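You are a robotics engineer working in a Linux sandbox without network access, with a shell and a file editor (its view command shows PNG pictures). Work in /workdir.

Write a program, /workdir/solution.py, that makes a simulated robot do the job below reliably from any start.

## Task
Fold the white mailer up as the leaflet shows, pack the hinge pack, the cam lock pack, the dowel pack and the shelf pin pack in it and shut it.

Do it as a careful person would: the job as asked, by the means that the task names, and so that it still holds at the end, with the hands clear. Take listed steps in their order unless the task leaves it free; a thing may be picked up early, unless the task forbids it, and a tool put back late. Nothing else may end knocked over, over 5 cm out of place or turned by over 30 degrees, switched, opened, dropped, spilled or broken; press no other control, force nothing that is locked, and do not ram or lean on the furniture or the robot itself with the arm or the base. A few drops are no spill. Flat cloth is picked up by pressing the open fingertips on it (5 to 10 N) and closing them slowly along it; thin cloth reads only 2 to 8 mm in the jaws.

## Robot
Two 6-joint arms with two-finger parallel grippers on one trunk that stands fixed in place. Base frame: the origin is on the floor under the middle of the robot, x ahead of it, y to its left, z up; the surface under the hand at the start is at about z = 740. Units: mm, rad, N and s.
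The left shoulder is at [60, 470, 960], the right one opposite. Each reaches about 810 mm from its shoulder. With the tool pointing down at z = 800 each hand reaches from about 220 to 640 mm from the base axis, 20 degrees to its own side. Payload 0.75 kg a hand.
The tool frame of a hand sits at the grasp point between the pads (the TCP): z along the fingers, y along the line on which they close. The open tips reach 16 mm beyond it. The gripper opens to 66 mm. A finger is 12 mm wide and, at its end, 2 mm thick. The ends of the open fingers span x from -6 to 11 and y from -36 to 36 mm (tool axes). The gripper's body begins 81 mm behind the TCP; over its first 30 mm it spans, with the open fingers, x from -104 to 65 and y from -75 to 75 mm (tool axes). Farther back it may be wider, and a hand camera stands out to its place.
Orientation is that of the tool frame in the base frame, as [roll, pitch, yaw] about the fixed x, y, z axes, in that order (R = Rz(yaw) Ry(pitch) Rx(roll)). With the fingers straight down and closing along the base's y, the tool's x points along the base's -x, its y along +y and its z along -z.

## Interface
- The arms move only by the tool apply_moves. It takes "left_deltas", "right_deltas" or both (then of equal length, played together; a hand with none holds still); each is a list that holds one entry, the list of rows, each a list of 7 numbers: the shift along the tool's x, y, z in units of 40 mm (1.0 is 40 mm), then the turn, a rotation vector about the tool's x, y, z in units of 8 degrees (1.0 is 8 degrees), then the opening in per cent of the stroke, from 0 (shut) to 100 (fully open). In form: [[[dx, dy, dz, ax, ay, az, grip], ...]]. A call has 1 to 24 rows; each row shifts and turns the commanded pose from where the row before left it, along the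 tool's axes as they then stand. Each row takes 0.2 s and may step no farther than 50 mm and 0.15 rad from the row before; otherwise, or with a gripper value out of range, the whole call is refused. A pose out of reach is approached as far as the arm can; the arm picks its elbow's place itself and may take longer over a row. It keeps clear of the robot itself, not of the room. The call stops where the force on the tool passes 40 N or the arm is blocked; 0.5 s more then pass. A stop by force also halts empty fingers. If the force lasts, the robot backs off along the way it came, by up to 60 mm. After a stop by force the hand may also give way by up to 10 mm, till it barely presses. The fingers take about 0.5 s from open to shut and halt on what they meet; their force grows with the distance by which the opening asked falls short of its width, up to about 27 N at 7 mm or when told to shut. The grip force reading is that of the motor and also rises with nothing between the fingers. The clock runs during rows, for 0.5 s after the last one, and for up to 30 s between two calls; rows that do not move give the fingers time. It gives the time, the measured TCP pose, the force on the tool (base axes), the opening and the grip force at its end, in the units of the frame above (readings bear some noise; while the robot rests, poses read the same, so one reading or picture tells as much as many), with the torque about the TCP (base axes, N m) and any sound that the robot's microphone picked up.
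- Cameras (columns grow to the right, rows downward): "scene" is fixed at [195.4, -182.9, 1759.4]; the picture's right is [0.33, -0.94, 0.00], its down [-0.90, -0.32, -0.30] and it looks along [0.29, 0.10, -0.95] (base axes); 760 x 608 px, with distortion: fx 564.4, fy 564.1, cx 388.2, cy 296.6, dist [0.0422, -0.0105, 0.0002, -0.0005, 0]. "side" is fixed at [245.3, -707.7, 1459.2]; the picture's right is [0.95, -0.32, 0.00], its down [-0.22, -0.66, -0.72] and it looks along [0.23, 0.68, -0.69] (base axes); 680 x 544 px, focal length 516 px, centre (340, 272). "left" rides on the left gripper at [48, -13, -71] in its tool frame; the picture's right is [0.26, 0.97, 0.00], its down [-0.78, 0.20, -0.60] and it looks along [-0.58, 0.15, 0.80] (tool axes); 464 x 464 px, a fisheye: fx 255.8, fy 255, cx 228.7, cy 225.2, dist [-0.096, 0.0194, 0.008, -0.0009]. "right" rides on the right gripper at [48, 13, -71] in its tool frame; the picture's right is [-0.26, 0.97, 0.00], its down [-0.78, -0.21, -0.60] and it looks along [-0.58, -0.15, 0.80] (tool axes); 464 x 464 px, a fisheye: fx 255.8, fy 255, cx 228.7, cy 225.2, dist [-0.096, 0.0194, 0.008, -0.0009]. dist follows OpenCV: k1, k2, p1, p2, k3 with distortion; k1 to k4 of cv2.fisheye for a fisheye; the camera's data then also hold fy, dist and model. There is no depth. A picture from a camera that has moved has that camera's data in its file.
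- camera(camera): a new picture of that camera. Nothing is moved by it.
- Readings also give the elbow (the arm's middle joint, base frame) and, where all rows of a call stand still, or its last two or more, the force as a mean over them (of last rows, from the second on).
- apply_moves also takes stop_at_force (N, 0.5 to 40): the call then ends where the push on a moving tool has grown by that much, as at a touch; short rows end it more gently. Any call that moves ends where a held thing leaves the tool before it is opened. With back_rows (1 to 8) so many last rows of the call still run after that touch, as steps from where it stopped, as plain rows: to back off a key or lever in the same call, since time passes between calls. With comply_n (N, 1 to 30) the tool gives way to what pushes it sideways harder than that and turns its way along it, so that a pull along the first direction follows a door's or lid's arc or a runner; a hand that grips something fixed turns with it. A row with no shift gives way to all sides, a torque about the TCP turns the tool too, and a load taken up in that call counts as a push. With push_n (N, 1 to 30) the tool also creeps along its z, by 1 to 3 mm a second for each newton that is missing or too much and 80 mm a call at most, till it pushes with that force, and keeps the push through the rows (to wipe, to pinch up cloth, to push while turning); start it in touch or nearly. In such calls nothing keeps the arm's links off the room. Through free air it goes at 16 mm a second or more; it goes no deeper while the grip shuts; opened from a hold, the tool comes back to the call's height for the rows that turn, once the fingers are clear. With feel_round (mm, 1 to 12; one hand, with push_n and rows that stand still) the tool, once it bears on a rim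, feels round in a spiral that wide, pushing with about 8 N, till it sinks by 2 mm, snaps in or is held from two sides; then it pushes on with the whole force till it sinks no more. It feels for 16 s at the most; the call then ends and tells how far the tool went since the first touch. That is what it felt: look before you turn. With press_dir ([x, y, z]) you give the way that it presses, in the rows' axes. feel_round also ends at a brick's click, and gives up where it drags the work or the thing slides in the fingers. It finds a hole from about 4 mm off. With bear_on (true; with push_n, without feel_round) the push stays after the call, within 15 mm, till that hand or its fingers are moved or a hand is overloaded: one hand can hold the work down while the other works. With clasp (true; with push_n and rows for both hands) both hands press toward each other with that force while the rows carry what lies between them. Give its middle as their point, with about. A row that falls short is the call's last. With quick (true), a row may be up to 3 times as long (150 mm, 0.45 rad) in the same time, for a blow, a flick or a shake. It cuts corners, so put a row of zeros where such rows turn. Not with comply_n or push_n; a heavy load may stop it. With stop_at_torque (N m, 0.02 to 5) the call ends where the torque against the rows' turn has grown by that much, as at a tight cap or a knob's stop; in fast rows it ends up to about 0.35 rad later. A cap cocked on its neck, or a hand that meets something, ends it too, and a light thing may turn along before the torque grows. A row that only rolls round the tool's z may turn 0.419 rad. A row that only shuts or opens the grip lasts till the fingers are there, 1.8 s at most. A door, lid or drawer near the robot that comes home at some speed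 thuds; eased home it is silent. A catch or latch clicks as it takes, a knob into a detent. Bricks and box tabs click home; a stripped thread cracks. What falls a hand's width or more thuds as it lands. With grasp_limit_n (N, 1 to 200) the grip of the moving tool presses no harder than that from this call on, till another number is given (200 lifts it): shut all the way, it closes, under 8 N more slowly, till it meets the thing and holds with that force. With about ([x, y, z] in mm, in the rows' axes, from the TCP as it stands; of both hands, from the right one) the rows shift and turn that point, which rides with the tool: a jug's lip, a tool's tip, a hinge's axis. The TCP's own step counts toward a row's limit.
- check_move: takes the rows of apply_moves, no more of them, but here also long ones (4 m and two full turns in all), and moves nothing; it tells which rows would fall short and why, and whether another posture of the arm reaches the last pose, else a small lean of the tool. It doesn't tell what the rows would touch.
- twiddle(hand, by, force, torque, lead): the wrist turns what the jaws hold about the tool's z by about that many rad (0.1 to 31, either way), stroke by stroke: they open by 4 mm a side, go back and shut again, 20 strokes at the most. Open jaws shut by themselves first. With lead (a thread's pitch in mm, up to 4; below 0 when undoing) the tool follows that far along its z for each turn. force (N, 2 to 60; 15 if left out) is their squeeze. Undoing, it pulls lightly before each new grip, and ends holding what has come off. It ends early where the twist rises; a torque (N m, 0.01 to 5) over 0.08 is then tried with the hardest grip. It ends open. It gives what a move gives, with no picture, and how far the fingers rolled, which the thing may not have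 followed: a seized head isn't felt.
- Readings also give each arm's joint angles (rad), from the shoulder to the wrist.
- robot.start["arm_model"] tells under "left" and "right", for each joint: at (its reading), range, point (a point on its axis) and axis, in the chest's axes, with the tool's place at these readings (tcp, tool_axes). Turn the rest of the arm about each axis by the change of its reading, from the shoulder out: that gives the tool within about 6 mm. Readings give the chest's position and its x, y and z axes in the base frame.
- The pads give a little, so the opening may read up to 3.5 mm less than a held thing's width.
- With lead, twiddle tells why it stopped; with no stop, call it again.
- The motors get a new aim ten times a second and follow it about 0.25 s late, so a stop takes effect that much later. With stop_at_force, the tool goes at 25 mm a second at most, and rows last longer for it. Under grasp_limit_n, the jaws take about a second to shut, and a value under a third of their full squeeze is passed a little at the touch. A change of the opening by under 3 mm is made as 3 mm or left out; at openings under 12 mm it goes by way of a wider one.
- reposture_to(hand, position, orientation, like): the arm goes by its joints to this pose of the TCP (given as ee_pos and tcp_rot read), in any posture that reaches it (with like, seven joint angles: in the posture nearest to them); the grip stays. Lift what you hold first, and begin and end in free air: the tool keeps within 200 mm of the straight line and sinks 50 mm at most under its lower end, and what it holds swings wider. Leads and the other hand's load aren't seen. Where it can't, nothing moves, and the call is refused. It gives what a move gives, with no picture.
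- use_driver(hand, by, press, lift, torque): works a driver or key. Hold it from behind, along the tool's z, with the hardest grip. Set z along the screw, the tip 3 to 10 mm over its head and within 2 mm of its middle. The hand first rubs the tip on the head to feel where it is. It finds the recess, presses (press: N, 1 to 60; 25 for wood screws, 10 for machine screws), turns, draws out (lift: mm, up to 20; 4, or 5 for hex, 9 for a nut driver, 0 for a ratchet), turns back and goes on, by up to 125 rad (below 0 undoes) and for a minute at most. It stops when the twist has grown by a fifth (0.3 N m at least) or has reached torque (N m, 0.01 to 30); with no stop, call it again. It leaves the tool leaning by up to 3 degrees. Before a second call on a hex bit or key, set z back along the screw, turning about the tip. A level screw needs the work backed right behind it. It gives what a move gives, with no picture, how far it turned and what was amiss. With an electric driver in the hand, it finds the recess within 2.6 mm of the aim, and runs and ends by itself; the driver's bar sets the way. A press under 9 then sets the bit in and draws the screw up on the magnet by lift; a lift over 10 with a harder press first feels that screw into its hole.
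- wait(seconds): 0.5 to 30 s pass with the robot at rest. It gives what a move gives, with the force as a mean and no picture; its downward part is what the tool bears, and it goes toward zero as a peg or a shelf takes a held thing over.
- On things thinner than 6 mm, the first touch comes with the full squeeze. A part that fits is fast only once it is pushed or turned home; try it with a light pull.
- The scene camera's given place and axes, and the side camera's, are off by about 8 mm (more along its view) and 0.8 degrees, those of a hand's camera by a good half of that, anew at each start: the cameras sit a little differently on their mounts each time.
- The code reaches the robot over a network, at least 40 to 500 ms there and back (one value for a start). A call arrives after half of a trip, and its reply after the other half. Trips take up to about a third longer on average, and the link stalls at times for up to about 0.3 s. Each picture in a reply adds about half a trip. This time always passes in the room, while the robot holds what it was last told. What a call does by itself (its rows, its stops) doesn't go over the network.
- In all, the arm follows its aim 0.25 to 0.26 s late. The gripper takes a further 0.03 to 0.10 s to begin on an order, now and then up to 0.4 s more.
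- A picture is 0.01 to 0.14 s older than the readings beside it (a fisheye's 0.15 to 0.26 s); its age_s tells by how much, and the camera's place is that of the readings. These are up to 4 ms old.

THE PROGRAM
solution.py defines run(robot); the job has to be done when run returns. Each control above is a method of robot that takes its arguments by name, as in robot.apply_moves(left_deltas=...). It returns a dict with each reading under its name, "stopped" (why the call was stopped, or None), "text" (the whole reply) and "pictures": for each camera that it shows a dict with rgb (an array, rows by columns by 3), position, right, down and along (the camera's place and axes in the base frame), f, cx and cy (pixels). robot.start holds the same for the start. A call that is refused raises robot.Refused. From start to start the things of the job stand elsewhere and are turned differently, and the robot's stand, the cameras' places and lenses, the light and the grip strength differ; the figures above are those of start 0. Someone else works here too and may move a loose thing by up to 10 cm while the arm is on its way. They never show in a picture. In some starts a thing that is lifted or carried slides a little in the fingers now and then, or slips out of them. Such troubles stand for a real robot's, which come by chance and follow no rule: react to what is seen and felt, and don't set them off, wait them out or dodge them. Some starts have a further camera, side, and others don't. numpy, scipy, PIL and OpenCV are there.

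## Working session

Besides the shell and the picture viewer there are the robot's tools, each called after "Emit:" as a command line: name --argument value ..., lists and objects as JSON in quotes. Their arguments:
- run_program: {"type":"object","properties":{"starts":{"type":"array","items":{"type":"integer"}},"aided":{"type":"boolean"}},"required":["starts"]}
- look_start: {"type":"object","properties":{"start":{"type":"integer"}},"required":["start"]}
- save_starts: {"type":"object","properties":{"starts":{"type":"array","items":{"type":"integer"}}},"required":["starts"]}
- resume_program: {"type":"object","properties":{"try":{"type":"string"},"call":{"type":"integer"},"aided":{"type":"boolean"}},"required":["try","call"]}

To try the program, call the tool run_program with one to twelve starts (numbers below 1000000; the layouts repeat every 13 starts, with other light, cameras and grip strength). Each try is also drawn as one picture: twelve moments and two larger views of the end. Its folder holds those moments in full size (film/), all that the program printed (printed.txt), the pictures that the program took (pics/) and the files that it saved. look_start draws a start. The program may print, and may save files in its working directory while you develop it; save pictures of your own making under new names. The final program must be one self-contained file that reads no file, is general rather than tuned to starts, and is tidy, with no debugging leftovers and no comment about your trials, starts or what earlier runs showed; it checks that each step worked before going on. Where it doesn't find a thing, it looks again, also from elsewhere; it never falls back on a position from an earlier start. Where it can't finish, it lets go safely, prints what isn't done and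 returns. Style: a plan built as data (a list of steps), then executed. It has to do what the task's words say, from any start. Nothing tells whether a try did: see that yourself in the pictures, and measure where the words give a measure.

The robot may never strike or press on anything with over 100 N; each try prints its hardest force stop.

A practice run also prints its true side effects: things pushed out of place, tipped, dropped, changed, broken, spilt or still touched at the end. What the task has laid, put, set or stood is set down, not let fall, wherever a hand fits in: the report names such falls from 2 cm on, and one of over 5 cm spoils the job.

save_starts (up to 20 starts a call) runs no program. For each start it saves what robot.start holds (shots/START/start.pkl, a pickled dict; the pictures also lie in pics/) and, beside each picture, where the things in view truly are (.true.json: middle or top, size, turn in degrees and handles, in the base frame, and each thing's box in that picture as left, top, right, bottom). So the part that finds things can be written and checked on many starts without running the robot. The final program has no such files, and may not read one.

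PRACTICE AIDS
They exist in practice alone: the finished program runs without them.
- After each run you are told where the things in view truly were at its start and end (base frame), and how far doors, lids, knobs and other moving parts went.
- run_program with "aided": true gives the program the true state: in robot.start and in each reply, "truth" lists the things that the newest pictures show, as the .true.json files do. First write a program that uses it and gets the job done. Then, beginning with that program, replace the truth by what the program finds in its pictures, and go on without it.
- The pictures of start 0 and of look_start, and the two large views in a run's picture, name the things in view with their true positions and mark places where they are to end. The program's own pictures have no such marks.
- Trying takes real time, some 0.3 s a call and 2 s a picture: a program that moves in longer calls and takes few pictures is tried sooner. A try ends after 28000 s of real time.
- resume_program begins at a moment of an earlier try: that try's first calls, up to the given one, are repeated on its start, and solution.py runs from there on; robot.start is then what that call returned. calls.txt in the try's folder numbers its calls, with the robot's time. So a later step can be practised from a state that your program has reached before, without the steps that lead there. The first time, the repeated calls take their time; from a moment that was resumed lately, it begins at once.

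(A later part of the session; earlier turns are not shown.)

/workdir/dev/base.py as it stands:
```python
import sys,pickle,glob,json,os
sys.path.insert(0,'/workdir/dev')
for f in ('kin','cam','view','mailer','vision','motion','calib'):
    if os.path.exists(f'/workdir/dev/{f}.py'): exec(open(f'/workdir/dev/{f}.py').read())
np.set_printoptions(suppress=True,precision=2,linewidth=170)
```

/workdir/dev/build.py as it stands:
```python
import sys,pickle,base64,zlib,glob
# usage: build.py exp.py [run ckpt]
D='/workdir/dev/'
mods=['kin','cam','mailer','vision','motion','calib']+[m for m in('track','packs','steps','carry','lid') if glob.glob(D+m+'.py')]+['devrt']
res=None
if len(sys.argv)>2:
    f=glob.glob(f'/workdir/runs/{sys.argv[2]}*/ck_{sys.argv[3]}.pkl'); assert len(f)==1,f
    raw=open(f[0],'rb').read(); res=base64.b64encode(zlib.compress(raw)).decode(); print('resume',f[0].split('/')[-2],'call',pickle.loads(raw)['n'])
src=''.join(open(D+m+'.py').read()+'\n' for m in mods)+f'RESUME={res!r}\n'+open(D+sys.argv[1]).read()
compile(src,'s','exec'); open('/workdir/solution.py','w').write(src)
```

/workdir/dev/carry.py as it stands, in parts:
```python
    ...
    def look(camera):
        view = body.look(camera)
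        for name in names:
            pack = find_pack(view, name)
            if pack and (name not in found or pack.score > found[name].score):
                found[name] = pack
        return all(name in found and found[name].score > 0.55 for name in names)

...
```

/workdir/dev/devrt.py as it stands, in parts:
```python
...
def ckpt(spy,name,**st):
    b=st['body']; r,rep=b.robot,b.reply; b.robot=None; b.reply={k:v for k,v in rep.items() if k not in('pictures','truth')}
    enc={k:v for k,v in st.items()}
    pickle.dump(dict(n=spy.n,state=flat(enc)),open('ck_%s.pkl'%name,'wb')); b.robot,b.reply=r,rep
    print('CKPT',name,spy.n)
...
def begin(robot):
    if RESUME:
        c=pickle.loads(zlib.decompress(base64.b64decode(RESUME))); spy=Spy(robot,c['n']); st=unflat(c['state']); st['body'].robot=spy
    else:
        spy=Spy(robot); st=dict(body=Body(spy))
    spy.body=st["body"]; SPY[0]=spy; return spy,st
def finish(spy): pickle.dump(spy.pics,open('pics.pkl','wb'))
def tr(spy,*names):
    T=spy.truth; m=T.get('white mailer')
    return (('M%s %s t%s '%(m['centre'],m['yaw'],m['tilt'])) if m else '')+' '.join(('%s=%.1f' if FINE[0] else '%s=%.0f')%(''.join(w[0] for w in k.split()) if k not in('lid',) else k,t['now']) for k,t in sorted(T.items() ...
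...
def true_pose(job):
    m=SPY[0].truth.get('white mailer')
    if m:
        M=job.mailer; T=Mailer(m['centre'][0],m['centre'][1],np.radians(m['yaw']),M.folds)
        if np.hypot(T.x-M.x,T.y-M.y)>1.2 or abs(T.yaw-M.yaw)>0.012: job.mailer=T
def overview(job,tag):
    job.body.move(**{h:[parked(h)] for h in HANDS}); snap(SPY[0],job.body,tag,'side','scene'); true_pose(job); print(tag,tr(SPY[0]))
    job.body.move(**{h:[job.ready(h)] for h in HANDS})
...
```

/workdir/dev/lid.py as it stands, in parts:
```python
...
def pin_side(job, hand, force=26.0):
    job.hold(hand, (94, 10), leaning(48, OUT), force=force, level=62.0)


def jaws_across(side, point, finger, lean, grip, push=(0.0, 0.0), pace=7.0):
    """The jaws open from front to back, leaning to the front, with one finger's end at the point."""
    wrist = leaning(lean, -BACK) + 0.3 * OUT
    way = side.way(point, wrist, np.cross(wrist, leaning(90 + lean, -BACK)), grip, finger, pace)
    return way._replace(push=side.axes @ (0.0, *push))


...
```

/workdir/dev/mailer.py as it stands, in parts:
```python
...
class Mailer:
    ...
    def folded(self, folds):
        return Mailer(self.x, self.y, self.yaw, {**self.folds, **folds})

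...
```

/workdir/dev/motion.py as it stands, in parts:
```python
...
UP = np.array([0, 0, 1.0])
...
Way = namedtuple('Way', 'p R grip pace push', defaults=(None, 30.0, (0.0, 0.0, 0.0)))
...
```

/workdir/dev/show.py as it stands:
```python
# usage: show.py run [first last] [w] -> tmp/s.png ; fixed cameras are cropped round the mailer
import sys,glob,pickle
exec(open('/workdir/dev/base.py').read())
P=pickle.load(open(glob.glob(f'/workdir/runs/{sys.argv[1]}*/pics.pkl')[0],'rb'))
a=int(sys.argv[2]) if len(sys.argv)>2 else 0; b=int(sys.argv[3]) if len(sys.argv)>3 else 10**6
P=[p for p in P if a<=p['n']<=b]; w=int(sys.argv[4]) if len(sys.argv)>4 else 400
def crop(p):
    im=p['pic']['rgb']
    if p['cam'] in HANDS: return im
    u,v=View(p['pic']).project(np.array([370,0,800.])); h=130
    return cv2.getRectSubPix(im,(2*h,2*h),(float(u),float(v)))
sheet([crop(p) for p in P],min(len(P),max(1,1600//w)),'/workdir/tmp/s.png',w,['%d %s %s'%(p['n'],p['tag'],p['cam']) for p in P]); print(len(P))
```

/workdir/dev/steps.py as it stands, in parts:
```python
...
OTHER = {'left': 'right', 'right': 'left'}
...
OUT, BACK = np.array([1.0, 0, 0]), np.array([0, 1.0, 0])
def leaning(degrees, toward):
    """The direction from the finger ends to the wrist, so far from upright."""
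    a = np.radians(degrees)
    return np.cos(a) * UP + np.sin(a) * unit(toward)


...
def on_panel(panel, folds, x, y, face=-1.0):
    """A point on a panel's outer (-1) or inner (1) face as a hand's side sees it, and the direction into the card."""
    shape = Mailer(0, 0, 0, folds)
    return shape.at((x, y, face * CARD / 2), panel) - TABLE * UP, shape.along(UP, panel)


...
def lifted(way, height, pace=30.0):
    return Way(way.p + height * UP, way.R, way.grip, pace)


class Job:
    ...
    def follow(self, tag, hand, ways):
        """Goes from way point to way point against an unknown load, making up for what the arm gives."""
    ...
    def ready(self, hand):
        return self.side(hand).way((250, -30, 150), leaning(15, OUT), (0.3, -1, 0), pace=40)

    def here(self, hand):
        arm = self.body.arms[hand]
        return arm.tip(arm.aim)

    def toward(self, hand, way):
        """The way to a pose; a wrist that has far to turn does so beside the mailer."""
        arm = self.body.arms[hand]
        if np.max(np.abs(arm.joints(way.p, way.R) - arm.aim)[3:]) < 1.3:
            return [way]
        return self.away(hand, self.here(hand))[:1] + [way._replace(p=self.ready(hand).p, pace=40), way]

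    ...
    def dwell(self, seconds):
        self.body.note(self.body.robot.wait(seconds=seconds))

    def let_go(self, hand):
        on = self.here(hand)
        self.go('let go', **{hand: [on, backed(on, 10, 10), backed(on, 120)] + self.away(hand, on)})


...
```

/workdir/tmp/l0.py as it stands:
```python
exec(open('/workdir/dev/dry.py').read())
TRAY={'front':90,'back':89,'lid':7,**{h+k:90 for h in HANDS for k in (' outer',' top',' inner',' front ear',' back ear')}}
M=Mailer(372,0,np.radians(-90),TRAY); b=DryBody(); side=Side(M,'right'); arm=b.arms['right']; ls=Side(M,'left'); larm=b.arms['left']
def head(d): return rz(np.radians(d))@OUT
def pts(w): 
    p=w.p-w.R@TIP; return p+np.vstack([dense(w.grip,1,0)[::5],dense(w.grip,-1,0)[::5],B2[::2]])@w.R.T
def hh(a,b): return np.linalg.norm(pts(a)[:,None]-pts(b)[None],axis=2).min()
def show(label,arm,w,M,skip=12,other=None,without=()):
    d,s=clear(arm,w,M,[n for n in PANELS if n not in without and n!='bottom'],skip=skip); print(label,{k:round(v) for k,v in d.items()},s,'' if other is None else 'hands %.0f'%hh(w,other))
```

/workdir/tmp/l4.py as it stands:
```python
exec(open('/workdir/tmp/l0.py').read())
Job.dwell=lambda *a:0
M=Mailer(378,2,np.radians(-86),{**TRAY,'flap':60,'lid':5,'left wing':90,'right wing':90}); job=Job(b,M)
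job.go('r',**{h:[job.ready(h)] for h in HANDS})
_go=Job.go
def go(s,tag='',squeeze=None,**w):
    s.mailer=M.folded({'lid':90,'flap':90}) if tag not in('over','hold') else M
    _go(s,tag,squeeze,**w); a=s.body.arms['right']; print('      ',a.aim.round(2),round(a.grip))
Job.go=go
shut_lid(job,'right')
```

Emit:
resume_program --try "058_start0" --call 358 --aided true

```text
start 0: the program ran to its end; ended at 1400 s after 42 calls; force stops 0; side effects: none; picture: runs/060_start0/film.png
truly, at the start (base frame, mm): white mailer middle [339.0, -84.0, 741.0], turned -121.0 degrees; hinge pack middle [683.0, 164.0, 751.0], turned 13.0 degrees; white mailer inside top [342.0, -86.0, 743.0], turned -121.0 degrees; cam lock pack middle [479.0, 331.0, 749.0], turned 121.0 degrees; dowel pack middle [385.0, -405.0, 749.0], turned -13.0 degrees; shelf pin pack middle [567.0, -364.0, 748.0], turned 8.0 degrees; white mailer left front ear middle [329.0, 62.0, 741.0], turned to -0.0 degrees (shut 90.0, open 0.0); white mailer left outer wall middle [406.0, 25.0, 741.0], turned to -0.0 degrees (shut 90.0, open 0.0); white mailer left wall top middle [423.0, 53.0, 741.0], turned to 0.0 degrees (shut 90.0, open 0.0); white mailer left inner wall middle [440.0, 81.0, 741.0], turned to 0.0 degrees (shut 90.0, open 0.0); white mailer front wall middle [266.0, -39.0, 741.0], turned to 0.0 degrees (shut 90.0, open 0.0); white mailer right back ear middle [348.0, -231.0, 741.0], turned to 0.0 degrees (shut 90.0, open 0.0); white mailer left back ear middle [474.0, -26.0, 741.0], turned to 0.0 degrees (shut 90.0, open 0.0); white mailer right outer wall middle [272.0, -193.0, 741.0], turned to -0.0 degrees (shut 90.0, open 0.0); white mailer right lid wing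 middle [428.0, -266.0, 741.0], turned to 0.0 degrees (shut 90.0, open 0.0); white mailer back wall middle [412.0, -129.0, 741.0], turned to -0.0 degrees (shut 90.0, open 0.0)
truly, at the end (base frame, mm): white mailer middle [360.0, 1.0, 741.0], turned -85.0 degrees; hinge pack middle [368.0, 30.0, 754.0], turned 4.0 degrees; white mailer inside top [364.0, 1.0, 743.0], turned -85.0 degrees; cam lock pack middle [368.0, 30.0, 774.0], turned -176.0 degrees; dowel pack middle [371.0, -28.0, 752.0], turned -176.0 degrees; shelf pin pack middle [368.0, -28.0, 769.0], turned 5.0 degrees; white mailer right wall top middle [368.0, -94.0, 801.0], turned to 89.7 degrees (shut 90.0, open 0.0); white mailer left wall top middle [352.0, 96.0, 801.0], turned to 89.9 degrees (shut 90.0, open 0.0); white mailer right outer wall middle [368.0, -98.0, 771.0], turned to 89.5 degrees (shut 90.0, open 0.0); white mailer left outer wall middle [352.0, 99.0, 771.0], turned to 89.5 degrees (shut 90.0, open 0.0); white mailer right lid wing middle [365.0, -84.0, 785.0], turned to 95.4 degrees (shut 90.0, open 0.0); white mailer left lid wing middle [351.0, 84.0, 786.0], turned to 99.2 degrees (shut 90.0, open 0.0); white mailer right inner wall middle [367.0, -90.0, 772.0], turned to 89.6 degrees (shut 90.0, open 0.0); white mailer left inner wall middle [352.0, 92.0, 772.0], turned to 89.4 degrees (shut 90.0, open 0.0); white mailer right back ear middle [399.0, -92.0, 769.0], turned to 89.5 degrees (shut 90.0, open 0.0); white mailer lid middle [361.0, 1.0, 807.0], turned to 82.8 degrees (shut 90.0, open 0.0)
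truly, parts that move: white mailer left front ear turns from 90 (shut) to 0 (open) degrees: -0 at the start, -0 to 89.5 on the way, 89.5 at the end; white mailer left outer wall turns from 90 (shut) to 0 (open) degrees: -0 at the start, -0 to 89.7 on the way, 89.5 at the end; white mailer left wall top turns from 90 (shut) to 0 (open) degrees: 0 at the start, 0 to 89.9 on the way, 89.9 at the end; white mailer left inner wall turns from 90 (shut) to 0 (open) degrees: 0 at the start, 0 to 89.4 on the way, 89.4 at the end; white mailer front wall turns from 90 (shut) to 0 (open) degrees: 0 at the start, 0 to 91.1 on the way, 88.7 at the end; white mailer right back ear turns from 90 (shut) to 0 (open) degrees: 0 at the start, 0 to 89.5 on the way, 89.5 at the end; white mailer left back ear turns from 90 (shut) to 0 (open) degrees: 0 at the start, 0 to 89.5 on the way, 89.5 at the end; white mailer right outer wall turns from 90 (shut) to 0 (open) degrees: -0 at the start, -0 to 89.5 on the way, 89.5 at the end
 -1.   2.7] o46  M[378.0, 3.0, 741.0] -86.0 t0 bw=90 fw=91 lbe=90 liw=89 llw=99 low=90 lwt=90 lid=43 rlw=96 tf=114
380 tuck | r [-28.1 -13.4 104.1] e[-0.1  1.3  5.4] F[-2.8 -0.8  5.5] o47  M[378.0, 3.0, 741.0] -86.0 t0 bw=90 fw=91 lbe=90 liw=89 llw=99 low=90 lwt=90 lid=45 rlw=96 tf=116
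381 tuck | r [-28.2 -16.3  94.6] e[-0.2  0.9  0.9] F[-3.5  0.7  5.1] o48  M[378.0, 3.0, 741.0] -86.0 t0 bw=90 fw=91 lbe=90 liw=89 llw=99 low=90 lwt=90 lid=52 rlw=96 tf=116
382 tuck | r [-28.2 -19.6  86.8] e[-0.2  0.9 -2. ] F[-4.2  0.4  4.9] o48  M[378.0, 3.0, 741.0] -86.0 t0 bw=90 fw=91 lbe=90 liw=89 llw=99 low=90 lwt=90 lid=58 rlw=96 tf=116
383 tuck | r [-27.3 -23.4  80.9] e[ 0.7  1.5 -3.2] F[-9.   3.2  0.4] o47  M[378.0, 3.0, 741.0] -86.0 t0 bw=91 fw=91 lbe=90 liw=89 llw=99 low=90 lwt=90 lid=61 rlw=96 tf=116
   [384] ['stopped in row 9 (right hand): the held thing left the tool; the commanded pose is now the measured one']
384 tuck | r [-25.1 -26.4  78.9] e[0. 0. 0.] F[ 1.7 -0.8  1. ] o46  M[378.0, 3.0, 741.0] -86.0 t0 bw=91 fw=91 lbe=90 liw=89 llw=99 low=90 lwt=90 lid=64 rlw=96 tf=114
386 down | r [-25.2 -32.8  73.2] e[2.8 4.2 0.7] F[2.5 1.9 9.4] o50  M[378.0, 3.0, 741.0] -86.0 t0 bw=91 fw=88 liw=89 llw=99 low=90 lwt=90 lid=70 rlw=96 rwt=90 tf=103
387 down | r [-25.  -39.9  70. ] e[3.  4.3 0. ] F[ 4.5 -0.4  7.1] o58  M[368.0, 2.0, 741.0] -86.0 t0 bw=91 fw=86 liw=89 llw=99 low=90 lwt=90 lid=72 rlw=96 rwt=90 tf=100
388 down | r [-25.2 -43.   65.8] e[2.8 6.2 1.5] F[3.2 1.4 8.6] o60  M[363.0, 1.0, 741.0] -86.0 t0 bw=91 fw=86 liw=89 llw=99 low=90 lwt=90 lid=78 rlw=95 rwt=90 tf=97
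389 down | r [-25.7 -42.   63.8] e[2.3 8.3 6.7] F[ 4.3 -0.5 13.9] o60  M[363.0, 1.0, 741.0] -86.0 t0 bw=91 fw=86 liw=89 llw=99 low=90 lwt=90 lid=83 rlw=95 rwt=90 tf=95
390 down | r [-25.3 -41.3  63.8] e[2.7 9.  6.6] F[ 2.6  1.  19.8] o60  M[363.0, 1.0, 741.0] -86.0 t0 bw=91 fw=86 liw=89 llw=99 low=90 lwt=90 lid=83 rlw=95 rwt=90 tf=94
393 off | r [-24.2 -45.6 112. ] e[ 3.8  4.7 -5.2] F[ 0.6 -0.1 -2.3] o61  M[360.0, 1.0, 741.0] -85.0 t0 bw=91 fw=89 lfe=90 liw=89 llw=99 low=90 lwt=90 lid=83 rlw=95 tf=96
395 away | r [250.8 -28.8 147.5] e[ 0.8  1.2 -2.5] F[-2.9  5.1 -0.8] o0  M[360.0, 1.0, 741.0] -85.0 t0 bw=91 fw=89 liw=89 llw=99 low=90 lwt=90 lid=83 rlw=95 rwt=90 tf=96
396 let go | l [-249.1  -29.8  151.5] e[0.9 0.2 1.5] F[-0.  -0.7 -3.3] o0  M[360.0, 1.0, 741.0] -85.0 t0 liw=89 llw=99 low=90 lwt=90 lid=83 rbe=90 riw=90 rlw=95 row=90 rwt=90
shut M[360.0, 1.0, 741.0] -85.0 t0 lwt=90 rwt=90
CKPT shut 400
```

```bash
cd /workdir; head -17 runs/060_start0/printed.txt | cut -c1-230; python3 dev/show.py 060 385 400 520
```

```text
360 hold front | l [-34.3 -55.   37.5] e[0.7 0.3 0.1] F[-0.3 -0.9 17.2] o2  M[378.0, 2.0, 741.0] -86.0 t0 bw=89 fw=91 lbe=90 liw=89 llw=99 low=90 lwt=90 lid=5 riw=90 rwt=90
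361 wing in | r [123.5  78.1 130. ] e[0.3 0.3 2.3] F[-0.1  0.7  1.1] o0  M[378.0, 2.0, 741.0] -86.0 t0 bw=89 fw=91 lbe=90 liw=89 llw=99 low=90 lwt=90 rbe=90 rlw=84 rwt=90
362 wing | r [113.5   6.4 116.5] e[-5.4 -8.7 -2.3] F[-1.2  5.  -2.4] o0  M[378.0, 2.0, 741.0] -86.0 t0 fw=91 lbe=90 liw=89 low=90 lwt=90 rbe=90 riw=90 rlw=84 row=90 rwt=90
363 wing | r [ 68.4  19.  126.5] e[-0.3  1.   0.8] F[-0.1  1.9 -3. ] o0  M[378.0, 2.0, 741.0] -86.0 t0 fw=91 liw=89 low=90 lwt=90 lid=5 riw=90 rlw=123 row=90 rwt=90 tf=60
364 wing | r [ 53.7  45.4 128.9] e[3.3 5.1 1.4] F[ 3.  -5.1  1. ] o0  M[378.0, 3.0, 741.0] -86.0 t0 fw=91 lbe=90 liw=89 low=90 lwt=90 rbe=90 rlw=160 rwt=90 tf=60
367 wing back | r [171.5   8.7 147. ] e[-0.1  0.9 -0.1] F[-0.9  3.4 -3.3] o0  M[378.0, 3.0, 741.0] -86.0 t0 bw=89 fw=91 lbe=90 liw=89 llw=99 low=90 lwt=90 lid=4 rlw=96 rwt=90
368 away | r [248.9 -28.1 150.7] e[-1.1  1.9  0.7] F[-2.3  4.8 -1.1] o0  M[378.0, 3.0, 741.0] -86.0 t0 bw=89 fw=91 lbe=90 liw=89 llw=99 low=90 lwt=90 lid=4 riw=90 rwt=90
370 duck out | l [-250.1  -30.2  147.4] e[-0.1 -0.2 -2.6] F[2.1 0.8 1.8] o0  M[378.0, 3.0, 741.0] -86.0 t0 lbe=90 liw=89 llw=99 low=90 lwt=90 rbe=90 riw=90 rlw=96 row=90 rwt=90
CKPT wings 371
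372 hold | l [-96.1   9.6  61.7] e[-2.1 -0.4 -1.8] F[ 0.8  0.7 30.6] o0  M[378.0, 3.0, 742.0] -86.0 t0 bw=89 fw=91 lbe=90 liw=89 llw=99 low=90 lwt=90 lid=4 rlw=96 tf=60
373 over | r [-29.   42.3 196.5] e[-1.  -0.2  4.3] F[-3.3  3.8  0.4] o46  M[378.0, 3.0, 742.0] -86.0 t0 bw=89 fw=91 lbe=90 liw=89 llw=99 low=90 lwt=90 lid=4 rlw=96 tf=60
374 tuck | r [-27.1  33.  177.6] e[0.9 2.6 1.1] F[-9.3  8.4  2.2] o46  M[378.0, 3.0, 742.0] -86.0 t0 bw=89 fw=91 lbe=90 liw=89 llw=99 low=90 lwt=90 lid=8 rlw=96 tf=71
375 tuck | r [-27.1  14.8 162.4] e[ 0.9  0.2 -0.6] F[-8.4  7.8  2.8] o46  M[378.0, 3.0, 741.0] -86.0 t0 bw=90 fw=91 lbe=90 liw=89 llw=99 low=90 lwt=90 lid=16 rlw=96 tf=83
376 tuck | r [-26.8   1.1 143.9] e[ 1.2  0.5 -3. ] F[-6.5  5.3  4.2] o46  M[378.0, 3.0, 741.0] -86.0 t0 bw=91 fw=91 lbe=90 liw=89 llw=99 low=90 lwt=90 lid=25 rlw=96 tf=94
377 tuck | r [-27.   -7.  129.7] e[ 1.   2.1 -0.4] F[-5.6  4.5  4. ] o46  M[378.0, 3.0, 741.0] -86.0 t0 bw=91 fw=91 lbe=90 liw=89 llw=99 low=90 lwt=90 lid=33 rlw=96 tf=101
378 tuck | r [-26.9 -12.8 116.3] e[1.1 1.  0.3] F[-5.1  2.7  3.2] o47  M[378.0, 3.0, 741.0] -86.0 t0 bw=91 fw=91 lbe=90 liw=89 llw=99 low=90 lwt=90 lid=41 rlw=96 tf=108
379 tuck | r [-28.1 -13.7 109.5] e[-0.1  0.8  4.2] F[-2.  -1.   2.7] o46  M[378.0, 3.0, 741.0] -86.0 t0 bw=90 fw=91 lbe=90 liw=89 llw=99 low=90 lwt=90 lid=43 rlw=96 tf=114
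5
```

View /workdir/tmp/s.png

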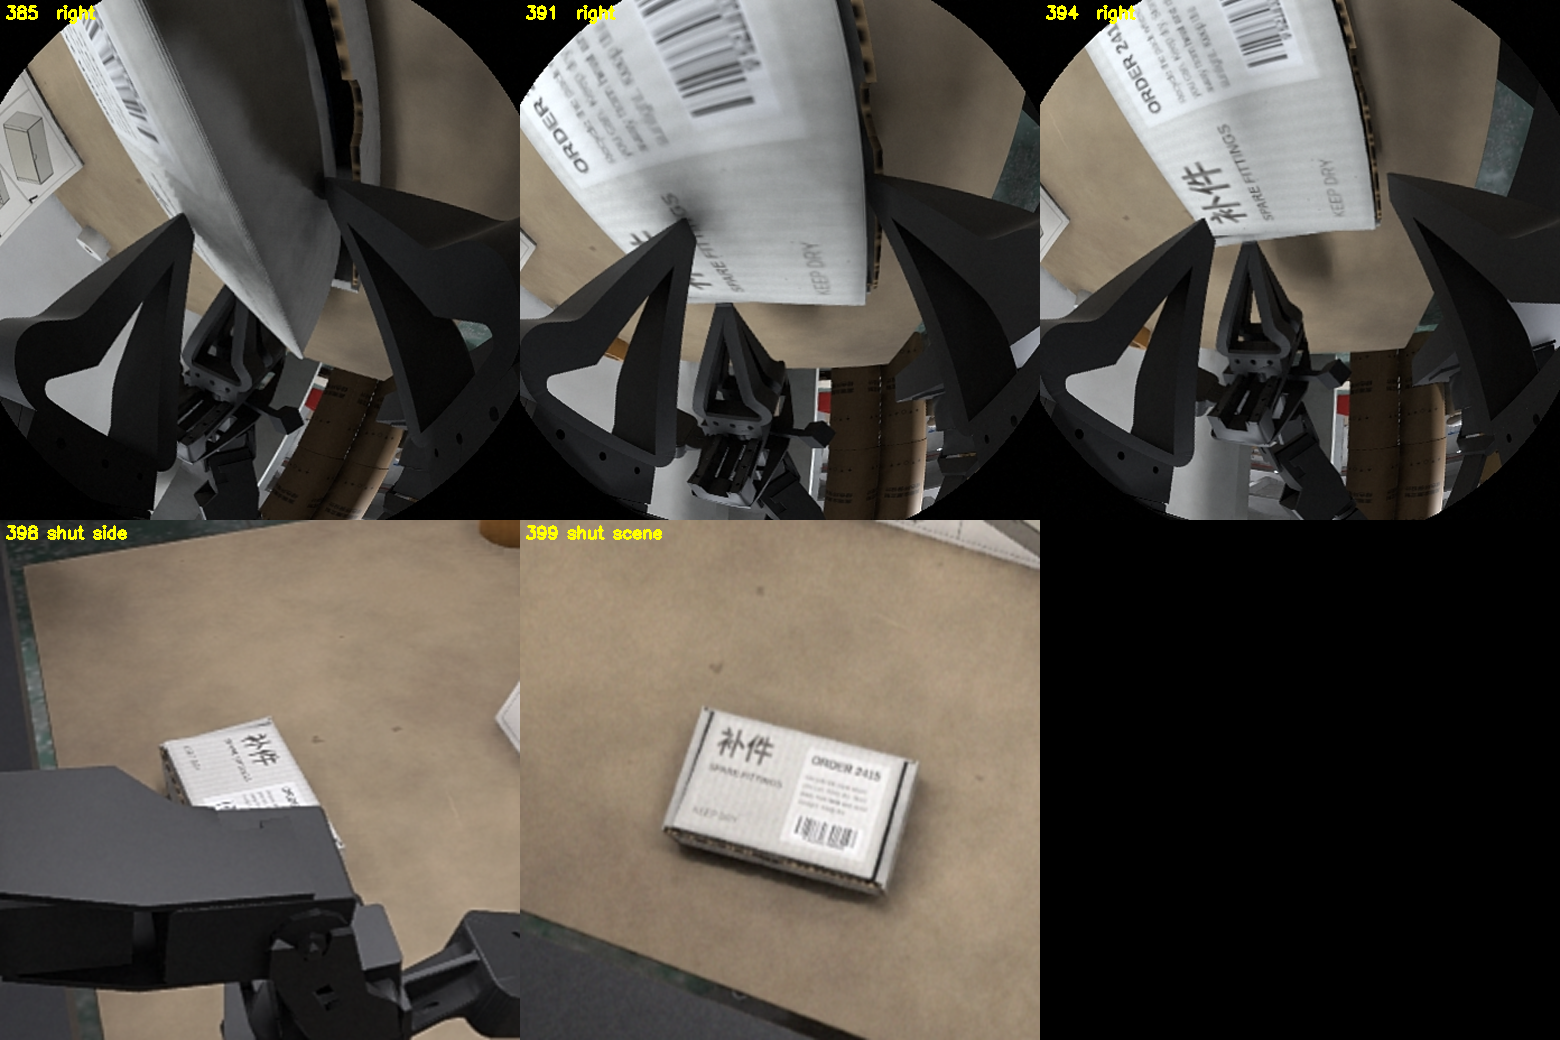

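```bash
cd /workdir/dev; python3 - <<'E'
s=open('lid.py').read()
i=s.index('def jaws_across')
s=s[:i]+'''def tuck_lid(job, hand, x=-28.0):
    """The front finger of the open hand draws the lid down by its tuck flap and steers that in behind the front wall."""
    side = job.side(hand)

    def on_flap(lid, flap, push=(0.0, 0.0)):
        point = on_panel('flap', {'back': 90, 'lid': lid, 'flap': flap}, x, 225.5 + 26)[0]
        lean = np.interp(lid, (25, 55), (0, 15))
        wrist = leaning(lean, -BACK) + 0.3 * OUT
        way = side.way(point, wrist, np.cross(wrist, leaning(90 + lean, -BACK)), 66.0, -BACK, 7.0)
        return way._replace(push=side.axes @ (0.0, *push))

    pin_side(job, OTHER[hand])
    first = on_flap(job.mailer.folds['lid'], job.mailer.folds['flap'])
    over = lifted(first, 22, 30)
    job.go('over', **{hand: job.toward(hand, over._replace(p=over.p + side.axes @ (190, -20, 0))) + [over, lifted(first, 6, 10)]})
    job.follow('tuck', hand, [on_flap(*pose) for pose in (
        (10, 68), (18, 78, (0, -1)), (27, 87, (0, -2)), (36, 96, (1, -2)), (44, 106, (3, -3)), (50, 114, (4, -4)), (55, 119, (5, -4)),
        (60, 119, (5, -4)), (64, 116, (5, -4)), (68, 112, (4, -4)), (72, 107, (3, -4)))])
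    look(job, hand)
    on = job.here(hand)
    off = [Way(on.p + side.axes @ shift, on.R, on.grip, pace) for shift, pace in (((0, -8, 8), 4), ((0, -12, 50), 12), ((60, -12, 70), 30))]
    job.go('off', **{hand: off})
    look(job, hand)
    job.go('away', **{hand: [job.ready(hand)]})
    job.let_go(OTHER[hand])
    job.mailer = job.mailer.folded({'lid': 70, 'flap': 100})


def press_lid(job, hand):
    side = job.side(hand)

    def on_lid(lid, force):
        point = on_panel('lid', {'back': 90, 'lid': lid}, 20, 225.5 - 16)[0]
        return side.way(point, leaning(12, OUT), -BACK, pace=6, press=-UP, force=force)

    lid = job.mailer.folds['lid']
    job.go('over', **{hand: job.toward(hand, lifted(on_lid(lid, 0), 40)) + [lifted(on_lid(lid, 0), 6, 12)]})
    job.follow('press', hand, [on_lid(angle, force) for angle, force in ((76, 4), (82, 5), (87, 6), (90, 6), (91, 6), (91, 6))])
    job.dwell(8)
    job.go('off', **{hand: [lifted(job.here(hand), 4, 4), lifted(job.here(hand), 60, 20)]})
    look(job, hand)
    job.go('away', **{hand: [job.ready(hand)]})
    job.mailer = job.mailer.folded({'lid': 90, 'flap': 90})
'''
open('lid.py','w').write(s)
E
cat > exp31.py <<'E'
def run(robot):
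    spy,st=begin(robot); b=st['body']; job=Job(b,st['M']); FINE[0]=1
    try:
        job.mailer=job.mailer.folded({'lid':5,'flap':60})
        tuck_lid(job,'right'); look(job,'scene'); true_pose(job); press_lid(job,'right')
        job.dwell(30); job.dwell(30); look(job,'right'); print(tr(spy))
        overview(job,'shut'); ckpt(spy,'shut',body=b,M=job.mailer)
    finally: finish(spy)
E
sed -i "s/^shut_lid(job,'right')/tuck_lid(job,'right'); press_lid(job,'right')/" ../tmp/l4.py;  python3 ../tmp/l4.py | grep -v '^      ' | cut -c1-110; python3 build.py exp31.py 060 wings
```

```text
r            l+r rows   7 room 0.87(j4) step 0.11 table 212 plat 112 hands 390 body - fingers -
hold         l rows  16 room 0.62(j4) step 0.15 table  71 plat 109 hands 317 body - fingers 1 left top
   UNREACHABLE right [433.  34. 944.] [ 0.87  1.06  0.2   0.2   1.67 -0.73]
   UNREACHABLE right [433.  34. 928.] [ 0.87  1.08  0.2   0.2   1.65 -0.74]
over         r rows  22 room 0.14(j1) step 0.40 table 215 plat 128 hands  84 body - fingers 1 flap
tuck         r rows   8 room 0.20(j1) step 0.12 table 230 plat 167 hands  81 body - fingers -
tuck         r rows   5 room 0.31(j1) step 0.05 table 219 plat 152 hands  81 body - fingers -
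tuck         r rows   5 room 0.39(j1) step 0.04 table 204 plat 137 hands  78 body - fingers -
tuck         r rows   7 room 0.45(j1) step 0.03 table 188 plat 118 hands  65 body - fingers -
tuck         r rows   5 room 0.51(j1) step 0.03 table 173 plat 105 hands  54 body - fingers -
tuck         r rows   4 room 0.54(j1) step 0.02 table 161 plat  97 hands  47 body - fingers -
tuck         r rows   3 room 0.56(j1) step 0.02 table 152 plat  89 hands  42 body - fingers -
tuck         r rows   2 room 0.55(j1) step 0.01 table 144 plat  86 hands  37 body - fingers -
tuck         r rows   2 room 0.55(j1) step 0.01 table 137 plat  81 hands  32 body - fingers -
tuck         r rows   2 room 0.55(j1) step 0.01 table 130 plat  77 hands  28 body - fingers 11 lid
tuck         r rows   2 room 0.54(j1) step 0.01 table 123 plat  74 hands  24 body - fingers 4 lid
off          r rows  10 room 0.55(j1) step 0.09 table 125 plat  69 hands  27 body - fingers 7 lid
away         r rows  11 room 0.77(j4) step 0.08 table 195 plat 112 hands 127 body - fingers -
let go       l rows  16 room 0.62(j4) step 0.15 table  71 plat  83 hands 319 body - fingers 1 left top
over         r rows  11 room 0.59(j1) step 0.12 table 169 plat 105 hands 161 body 2 flap fingers 4 flap
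press        r rows   3 room 0.58(j1) step 0.01 table 153 plat 102 hands 169 body - fingers -
press        r rows   2 room 0.57(j1) step 0.01 table 144 plat 100 hands 172 body - fingers -
press        r rows   2 room 0.56(j1) step 0.01 table 135 plat  99 hands 175 body - fingers 5 lid
press        r rows   1 room 0.55(j1) step 0.01 table 130 plat  99 hands 179 body - fingers 0 lid
press        r rows   1 room 0.54(j1) step 0.00 table 129 plat  99 hands 179 body - fingers 1 lid
press        r rows   1 room 0.54(j1) step 0.00 table 129 plat  99 hands 179 body - fingers 1 lid
off          r rows   4 room 0.55(j1) step 0.05 table 133 plat  99 hands 163 body - fingers 2 lid
away         r rows   6 room 0.73(j1) step 0.16 table 193 plat 104 hands 200 body - fingers -
resume 060_start0 call 371
```

Emit:
resume_program --try "060_start0" --call 371 --aided true

```text
start 0: the program ran to its end; ended at 1463 s after 37 calls; force stops 0; side effects: none; picture: runs/061_start0/film.png
truly, at the start (base frame, mm): white mailer middle [339.0, -84.0, 741.0], turned -121.0 degrees; hinge pack middle [683.0, 164.0, 751.0], turned 13.0 degrees; white mailer inside top [342.0, -86.0, 743.0], turned -121.0 degrees; cam lock pack middle [479.0, 331.0, 749.0], turned 121.0 degrees; dowel pack middle [385.0, -405.0, 749.0], turned -13.0 degrees; shelf pin pack middle [567.0, -364.0, 748.0], turned 8.0 degrees; white mailer left front ear middle [329.0, 62.0, 741.0], turned to -0.0 degrees (shut 90.0, open 0.0); white mailer left outer wall middle [406.0, 25.0, 741.0], turned to -0.0 degrees (shut 90.0, open 0.0); white mailer left wall top middle [423.0, 53.0, 741.0], turned to 0.0 degrees (shut 90.0, open 0.0); white mailer left inner wall middle [440.0, 81.0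, 741.0], turned to 0.0 degrees (shut 90.0, open 0.0); white mailer front wall middle [266.0, -39.0, 741.0], turned to 0.0 degrees (shut 90.0, open 0.0); white mailer right back ear middle [348.0, -231.0, 741.0], turned to 0.0 degrees (shut 90.0, open 0.0); white mailer left back ear middle [474.0, -26.0, 741.0], turned to 0.0 degrees (shut 90.0, open 0.0); white mailer right outer wall middle [272.0, -193.0, 741.0], turned to -0.0 degrees (shut 90.0, open 0.0); white mailer right lid wing middle [428.0, -266.0, 741.0], turned to 0.0 degrees (shut 90.0, open 0.0); white mailer back wall middle [412.0, -129.0, 741.0], turned to -0.0 degrees (shut 90.0, open 0.0)
truly, at the end (base frame, mm): white mailer middle [396.0, 74.0, 741.0], turned -87.0 degrees; hinge pack middle [397.0, 98.0, 754.0], turned 5.0 degrees; white mailer inside top [400.0, 74.0, 743.0], turned -87.0 degrees; cam lock pack middle [396.0, 98.0, 774.0], turned -175.0 degrees; dowel pack middle [398.0, 42.0, 752.0], turned -177.0 degrees; shelf pin pack middle [397.0, 42.0, 769.0], turned 3.0 degrees; white mailer right lid wing middle [412.0, -10.0, 840.0], turned to 95.1 degrees (shut 90.0, open 0.0); white mailer left lid wing middle [404.0, 158.0, 840.0], turned to 99.0 degrees (shut 90.0, open 0.0); white mailer right wall top middle [401.0, -21.0, 801.0], turned to 89.7 degrees (shut 90.0, open 0.0); white mailer left wall top middle [391.0, 169.0, 801.0], turned to 89.7 degrees (shut 90.0, open 0.0); white mailer right outer wall middle [401.0, -24.0, 771.0], turned to 89.5 degrees (shut 90.0, open 0.0); white mailer left outer wall middle [391.0, 173.0, 771.0], turned to 89.5 degrees (shut 90.0, open 0.0); white mailer right inner wall middle [401.0, -17.0, 772.0], turned to 89.7 degrees (shut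 90.0, open 0.0); white mailer left inner wall middle [391.0, 165.0, 772.0], turned to 89.6 degrees (shut 90.0, open 0.0); white mailer right back ear middle [432.0, -19.0, 770.0], turned to 89.5 degrees (shut 90.0, open 0.0); white mailer tuck flap middle [376.0, 73.0, 897.0], turned to 63.9 degrees (shut 90.0, open 0.0)
truly, parts that move: white mailer left front ear turns from 90 (shut) to 0 (open) degrees: -0 at the start, -0 to 89.5 on the way, 89.5 at the end; white mailer left outer wall turns from 90 (shut) to 0 (open) degrees: -0 at the start, -0 to 89.8 on the way, 89.5 at the end; white mailer left wall top turns from 90 (shut) to 0 (open) degrees: 0 at the start, 0 to 89.9 on the way, 89.7 at the end; white mailer left inner wall turns from 90 (shut) to 0 (open) degrees: 0 at the start, 0 to 89.6 on the way, 89.6 at the end; white mailer front wall turns from 90 (shut) to 0 (open) degrees: 0 at the start, 0 to 91.1 on the way, 90.6 at the end; white mailer right back ear turns from 90 (shut) to 0 (open) degrees: 0 at the start, 0 to 89.5 on the way, 89.5 at the end; white mailer left back ear turns from 90 (shut) to 0 (open) degrees: 0 at the start, 0 to 89.5 on the way, 89.5 at the end; white mailer right outer wall turns from 90 (shut) to 0 (open) degrees: -0 at the start, -0 to 89.9 on the way, 89.5 at the end
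off | r [ 31.3 -28.6 147.1] e[-0.7  1.6  0.4] F[-6.5  4.1 -0.7] o66  M[378.0, 3.0, 741.0] -86.0 t0 bw=91.3 fw=90.6 liw=89.4 llw=99.3 low=89.5 lwt=89.9 lid=28.3 rlw=95.5 rwt=89.8 tf=67.7
388 away | r [251.6 -28.3 150.5] e[1.6 1.7 0.5] F[-2.1  4.4 -0.5] o0  M[382.0, 1.0, 741.0] -83.0 t0 bw=89.3 fw=90.6 lfe=89.5 liw=89.4 llw=99.2 low=89.8 lwt=89.9 lid=25.4 rlw=95.4 tf=60.4
389 let go | l [-249.1  -28.4  152.6] e[0.9 1.6 2.6] F[-1.5 -0.6 -2.3] o0  M[382.0, 0.0, 741.0] -83.0 t0 lfe=89.5 liw=89.5 llw=99.2 low=89.5 lwt=89.8 rbe=89.5 riw=89.7 rlw=95.4 row=89.5 rwt=89.7
391 over | r [ 20.1 -31.1 103.6] e[0.1 0.4 3.5] F[0.4 0.2 3.5] o0  M[396.0, 74.0, 741.0] -87.0 t0 fw=90.6 llw=99.0 lwt=89.7 lid=29.2 rbe=89.5 riw=89.7 rlw=95.2 row=89.5 rwt=89.6 tf=68.9
392 press | r [ 23.2 -34.5  81. ] e[ 3.2  0.  -3.7] F[-0.2  1.   2. ] o0  M[396.0, 74.0, 741.0] -87.0 t0 fw=90.6 llw=99.0 lwt=89.7 lid=27.4 rbe=89.5 riw=89.7 rlw=95.1 row=89.5 rwt=89.6 tf=63.9
393 press | r [ 22.9 -37.8  70.1] e[ 2.9 -1.3 -4.9] F[ 1.8 -1.2  1.7] o0  M[396.0, 74.0, 741.0] -87.0 t0 fw=90.6 llw=99.0 lwt=89.7 lid=27.4 rbe=89.5 riw=89.7 rlw=95.1 row=89.5 rwt=89.6 tf=63.9
394 press | r [ 21.  -37.9  66. ] e[ 1.  -0.5 -0.9] F[-0.   0.5  1.2] o0  M[396.0, 74.0, 741.0] -87.0 t0 fw=90.6 llw=99.0 lwt=89.7 lid=27.4 rbe=89.5 riw=89.7 rlw=95.1 row=89.5 rwt=89.6 tf=63.9
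395 press | r [ 20.5 -38.3  61.6] e[ 0.5 -0.7 -0.3] F[-0.4  0.2  2.1] o0  M[396.0, 74.0, 741.0] -87.0 t0 fw=90.6 llw=99.0 lwt=89.7 lid=27.7 rbe=89.5 riw=89.7 rlw=95.1 row=89.5 rwt=89.6 tf=64.5
396 press | r [ 19.5 -38.   61.3] e[-0.5 -0.3  1.1] F[0.5 1.4 3.6] o0  M[396.0, 74.0, 741.0] -87.0 t0 fw=90.6 llw=99.0 lwt=89.7 lid=27.7 rbe=89.5 riw=89.7 rlw=95.1 row=89.6 rwt=89.6 tf=65.7
397 press | r [ 19.5 -38.   61.3] e[-0.5 -0.3  1.1] F[ 1.3 -1.2  5.3] o0  M[396.0, 74.0, 741.0] -87.0 t0 fw=90.6 llw=99.0 lwt=89.7 lid=27.7 rbe=89.5 riw=89.7 rlw=95.1 row=89.6 rwt=89.6 tf=65.8
399 off | r [ 19.5 -38.4 118.6] e[-0.5 -0.7 -1.7] F[ 0.2  0.1 -2.6] o0  M[396.0, 74.0, 741.0] -87.0 t0 fw=90.6 llw=99.0 lwt=89.7 lid=27.5 rbe=89.5 riw=89.7 rlw=95.1 row=89.5 rwt=89.7 tf=63.9
401 away | r [252.3 -27.7 152.2] e[2.3 2.3 2.2] F[-0.9  3.7 -0.2] o0  M[396.0, 74.0, 741.0] -87.0 t0 bw=89.8 fw=90.6 liw=89.6 llw=99.0 low=89.5 lwt=89.7 lid=27.5 rlw=95.1 rwt=89.7 tf=63.9
M[396.0, 74.0, 741.0] -87.0 t0 bw=89.8 fw=90.6 liw=89.6 llw=99.0 low=89.5 lwt=89.7 lid=27.5 rlw=95.1 rwt=89.7 tf=63.9
shut M[396.0, 74.0, 741.0] -87.0 t0 liw=89.6 llw=99.0 low=89.5 lwt=89.7 tf=63.9
CKPT shut 408
```

```bash
cd /workdir; head -16 runs/061_start0/printed.txt | cut -c1-72,100-230
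```

```text
372 hold | l [-96.    9.1  61.1] e[-2.  -0.9 -2.4] F[ 1.9  2.5 29.8] o0  t1 bw=89.2 fw=91.1 lbe=89.5 liw=89.4 llw=99.4 low=89.5 lwt=89.9 lid=4.4 rlw=95.6 tf=60.3
373 over | r [-24.1  53.7 189.3] e[-0.6  1.1  3.1] F[ 1.8 -1.8  1.2] o660 t0 bw=89.3 fw=90.8 lbe=89.5 liw=89.4 llw=99.4 low=89.5 lwt=89.9 lid=4.4 rlw=95.6 tf=60.3
374 tuck | r [-26.1  47.9 176.8] e[1.9 2.6 1.4] F[-7.4  7.6  2.4] o66  M0 bw=89.4 fw=90.8 lbe=89.5 liw=89.4 llw=99.4 low=89.5 lwt=89.9 lid=8.4 rlw=95.6 tf=72.2
375 tuck | r [-26.7  30.9 161.5] e[ 1.3  1.3 -2.1] F[-7.6  7.3  3.8] o660 t0 bw=90.4 fw=90.8 lbe=89.5 liw=89.4 llw=99.4 low=89.5 lwt=89.9 lid=16.1 rlw=95.6 tf=85.3
376 tuck | r [-26.5  14.5 146.2] e[ 1.5 -0.7 -3.4] F[-5.1  5.7  2.9] o660 t0 bw=91.3 fw=90.7 lbe=89.5 liw=89.4 llw=99.4 low=89.5 lwt=89.9 lid=25.3 rlw=95.6 tf=92.9
377 tuck | r [-27.9   6.4 136.2] e[0.1 2.  0.2] F[-5.8  4.4  4.1] o66  M0 bw=91.3 fw=90.7 lbe=89.5 liw=89.4 llw=99.4 low=89.5 lwt=89.9 lid=32.1 rlw=95.6 tf=101.2
378 tuck | r [-27.5  -0.  121.7] e[ 0.5  1.6 -1.3] F[-5.7  1.8  3.4] o660 t0 bw=91.3 fw=90.7 lbe=89.5 liw=89.4 llw=99.4 low=89.5 lwt=89.9 lid=41.8 rlw=95.6 tf=111.0
379 tuck | r [-25.9  -3.7 108.6] e[ 2.1  0.4 -4.8] F[-5.5 -0.   3.6] o660 t0 bw=91.2 fw=90.7 lbe=89.5 liw=89.4 llw=99.4 low=89.5 lwt=89.9 lid=44.1 rlw=95.6 tf=116.1
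380 tuck | r [-25.9  -4.8 104.6] e[ 2.1  1.1 -1.5] F[-4.3 -1.5  3.4] o660 t0 bw=89.8 fw=90.7 lbe=89.5 liw=89.4 llw=99.4 low=89.5 lwt=89.9 lid=49.1 rlw=95.6 tf=116.1
381 tuck | r [-26.   -5.6 100.7] e[2.  3.3 2.9] F[-0.  -4.6  3.6] o66  M0 bw=89.6 fw=90.7 lbe=89.5 liw=89.4 llw=99.4 low=89.5 lwt=89.9 lid=52.1 rlw=95.6 tf=116.1
382 tuck | r [-26.7  -7.5  96.5] e[1.3 4.5 5.6] F[ 0.5 -3.   5.4] o66  M0 bw=89.6 fw=90.7 lbe=89.5 liw=89.4 llw=99.4 low=89.5 lwt=89.9 lid=53.7 rlw=95.6 tf=116.1
383 tuck | r [-27.3 -10.1  87.7] e[0.7 5.  3.7] F[-1.4 -1.2  5.7] o66  M0 bw=90.0 fw=90.7 lbe=89.5 liw=89.4 llw=99.3 low=89.5 lwt=89.9 lid=46.8 rlw=95.6 tf=110.7
384 tuck | r [-26.4 -10.6  84.9] e[1.6 7.6 8.1] F[ 1.2  1.5 10.3] o66  M0 bw=90.5 fw=90.7 lbe=89.5 liw=89.4 llw=99.3 low=89.5 lwt=89.9 lid=47.0 rlw=95.5 tf=110.9
386 off | r [ 31.3 -28.6 147.1] e[-0.7  1.6  0.4] F[-6.5  4.1 -0.7] o66  t0 bw=91.3 fw=90.6 liw=89.4 llw=99.3 low=89.5 lwt=89.9 lid=28.3 rlw=95.5 rwt=89.8 tf=67.7
388 away | r [251.6 -28.3 150.5] e[1.6 1.7 0.5] F[-2.1  4.4 -0.5] o0  M[ bw=89.3 fw=90.6 lfe=89.5 liw=89.4 llw=99.2 low=89.8 lwt=89.9 lid=25.4 rlw=95.4 tf=60.4
389 let go | l [-249.1  -28.4  152.6] e[0.9 1.6 2.6] F[-1.5 -0.6 -2.3] o.0 t0 lfe=89.5 liw=89.5 llw=99.2 low=89.5 lwt=89.8 rbe=89.5 riw=89.7 rlw=95.4 row=89.5 rwt=89.7
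```

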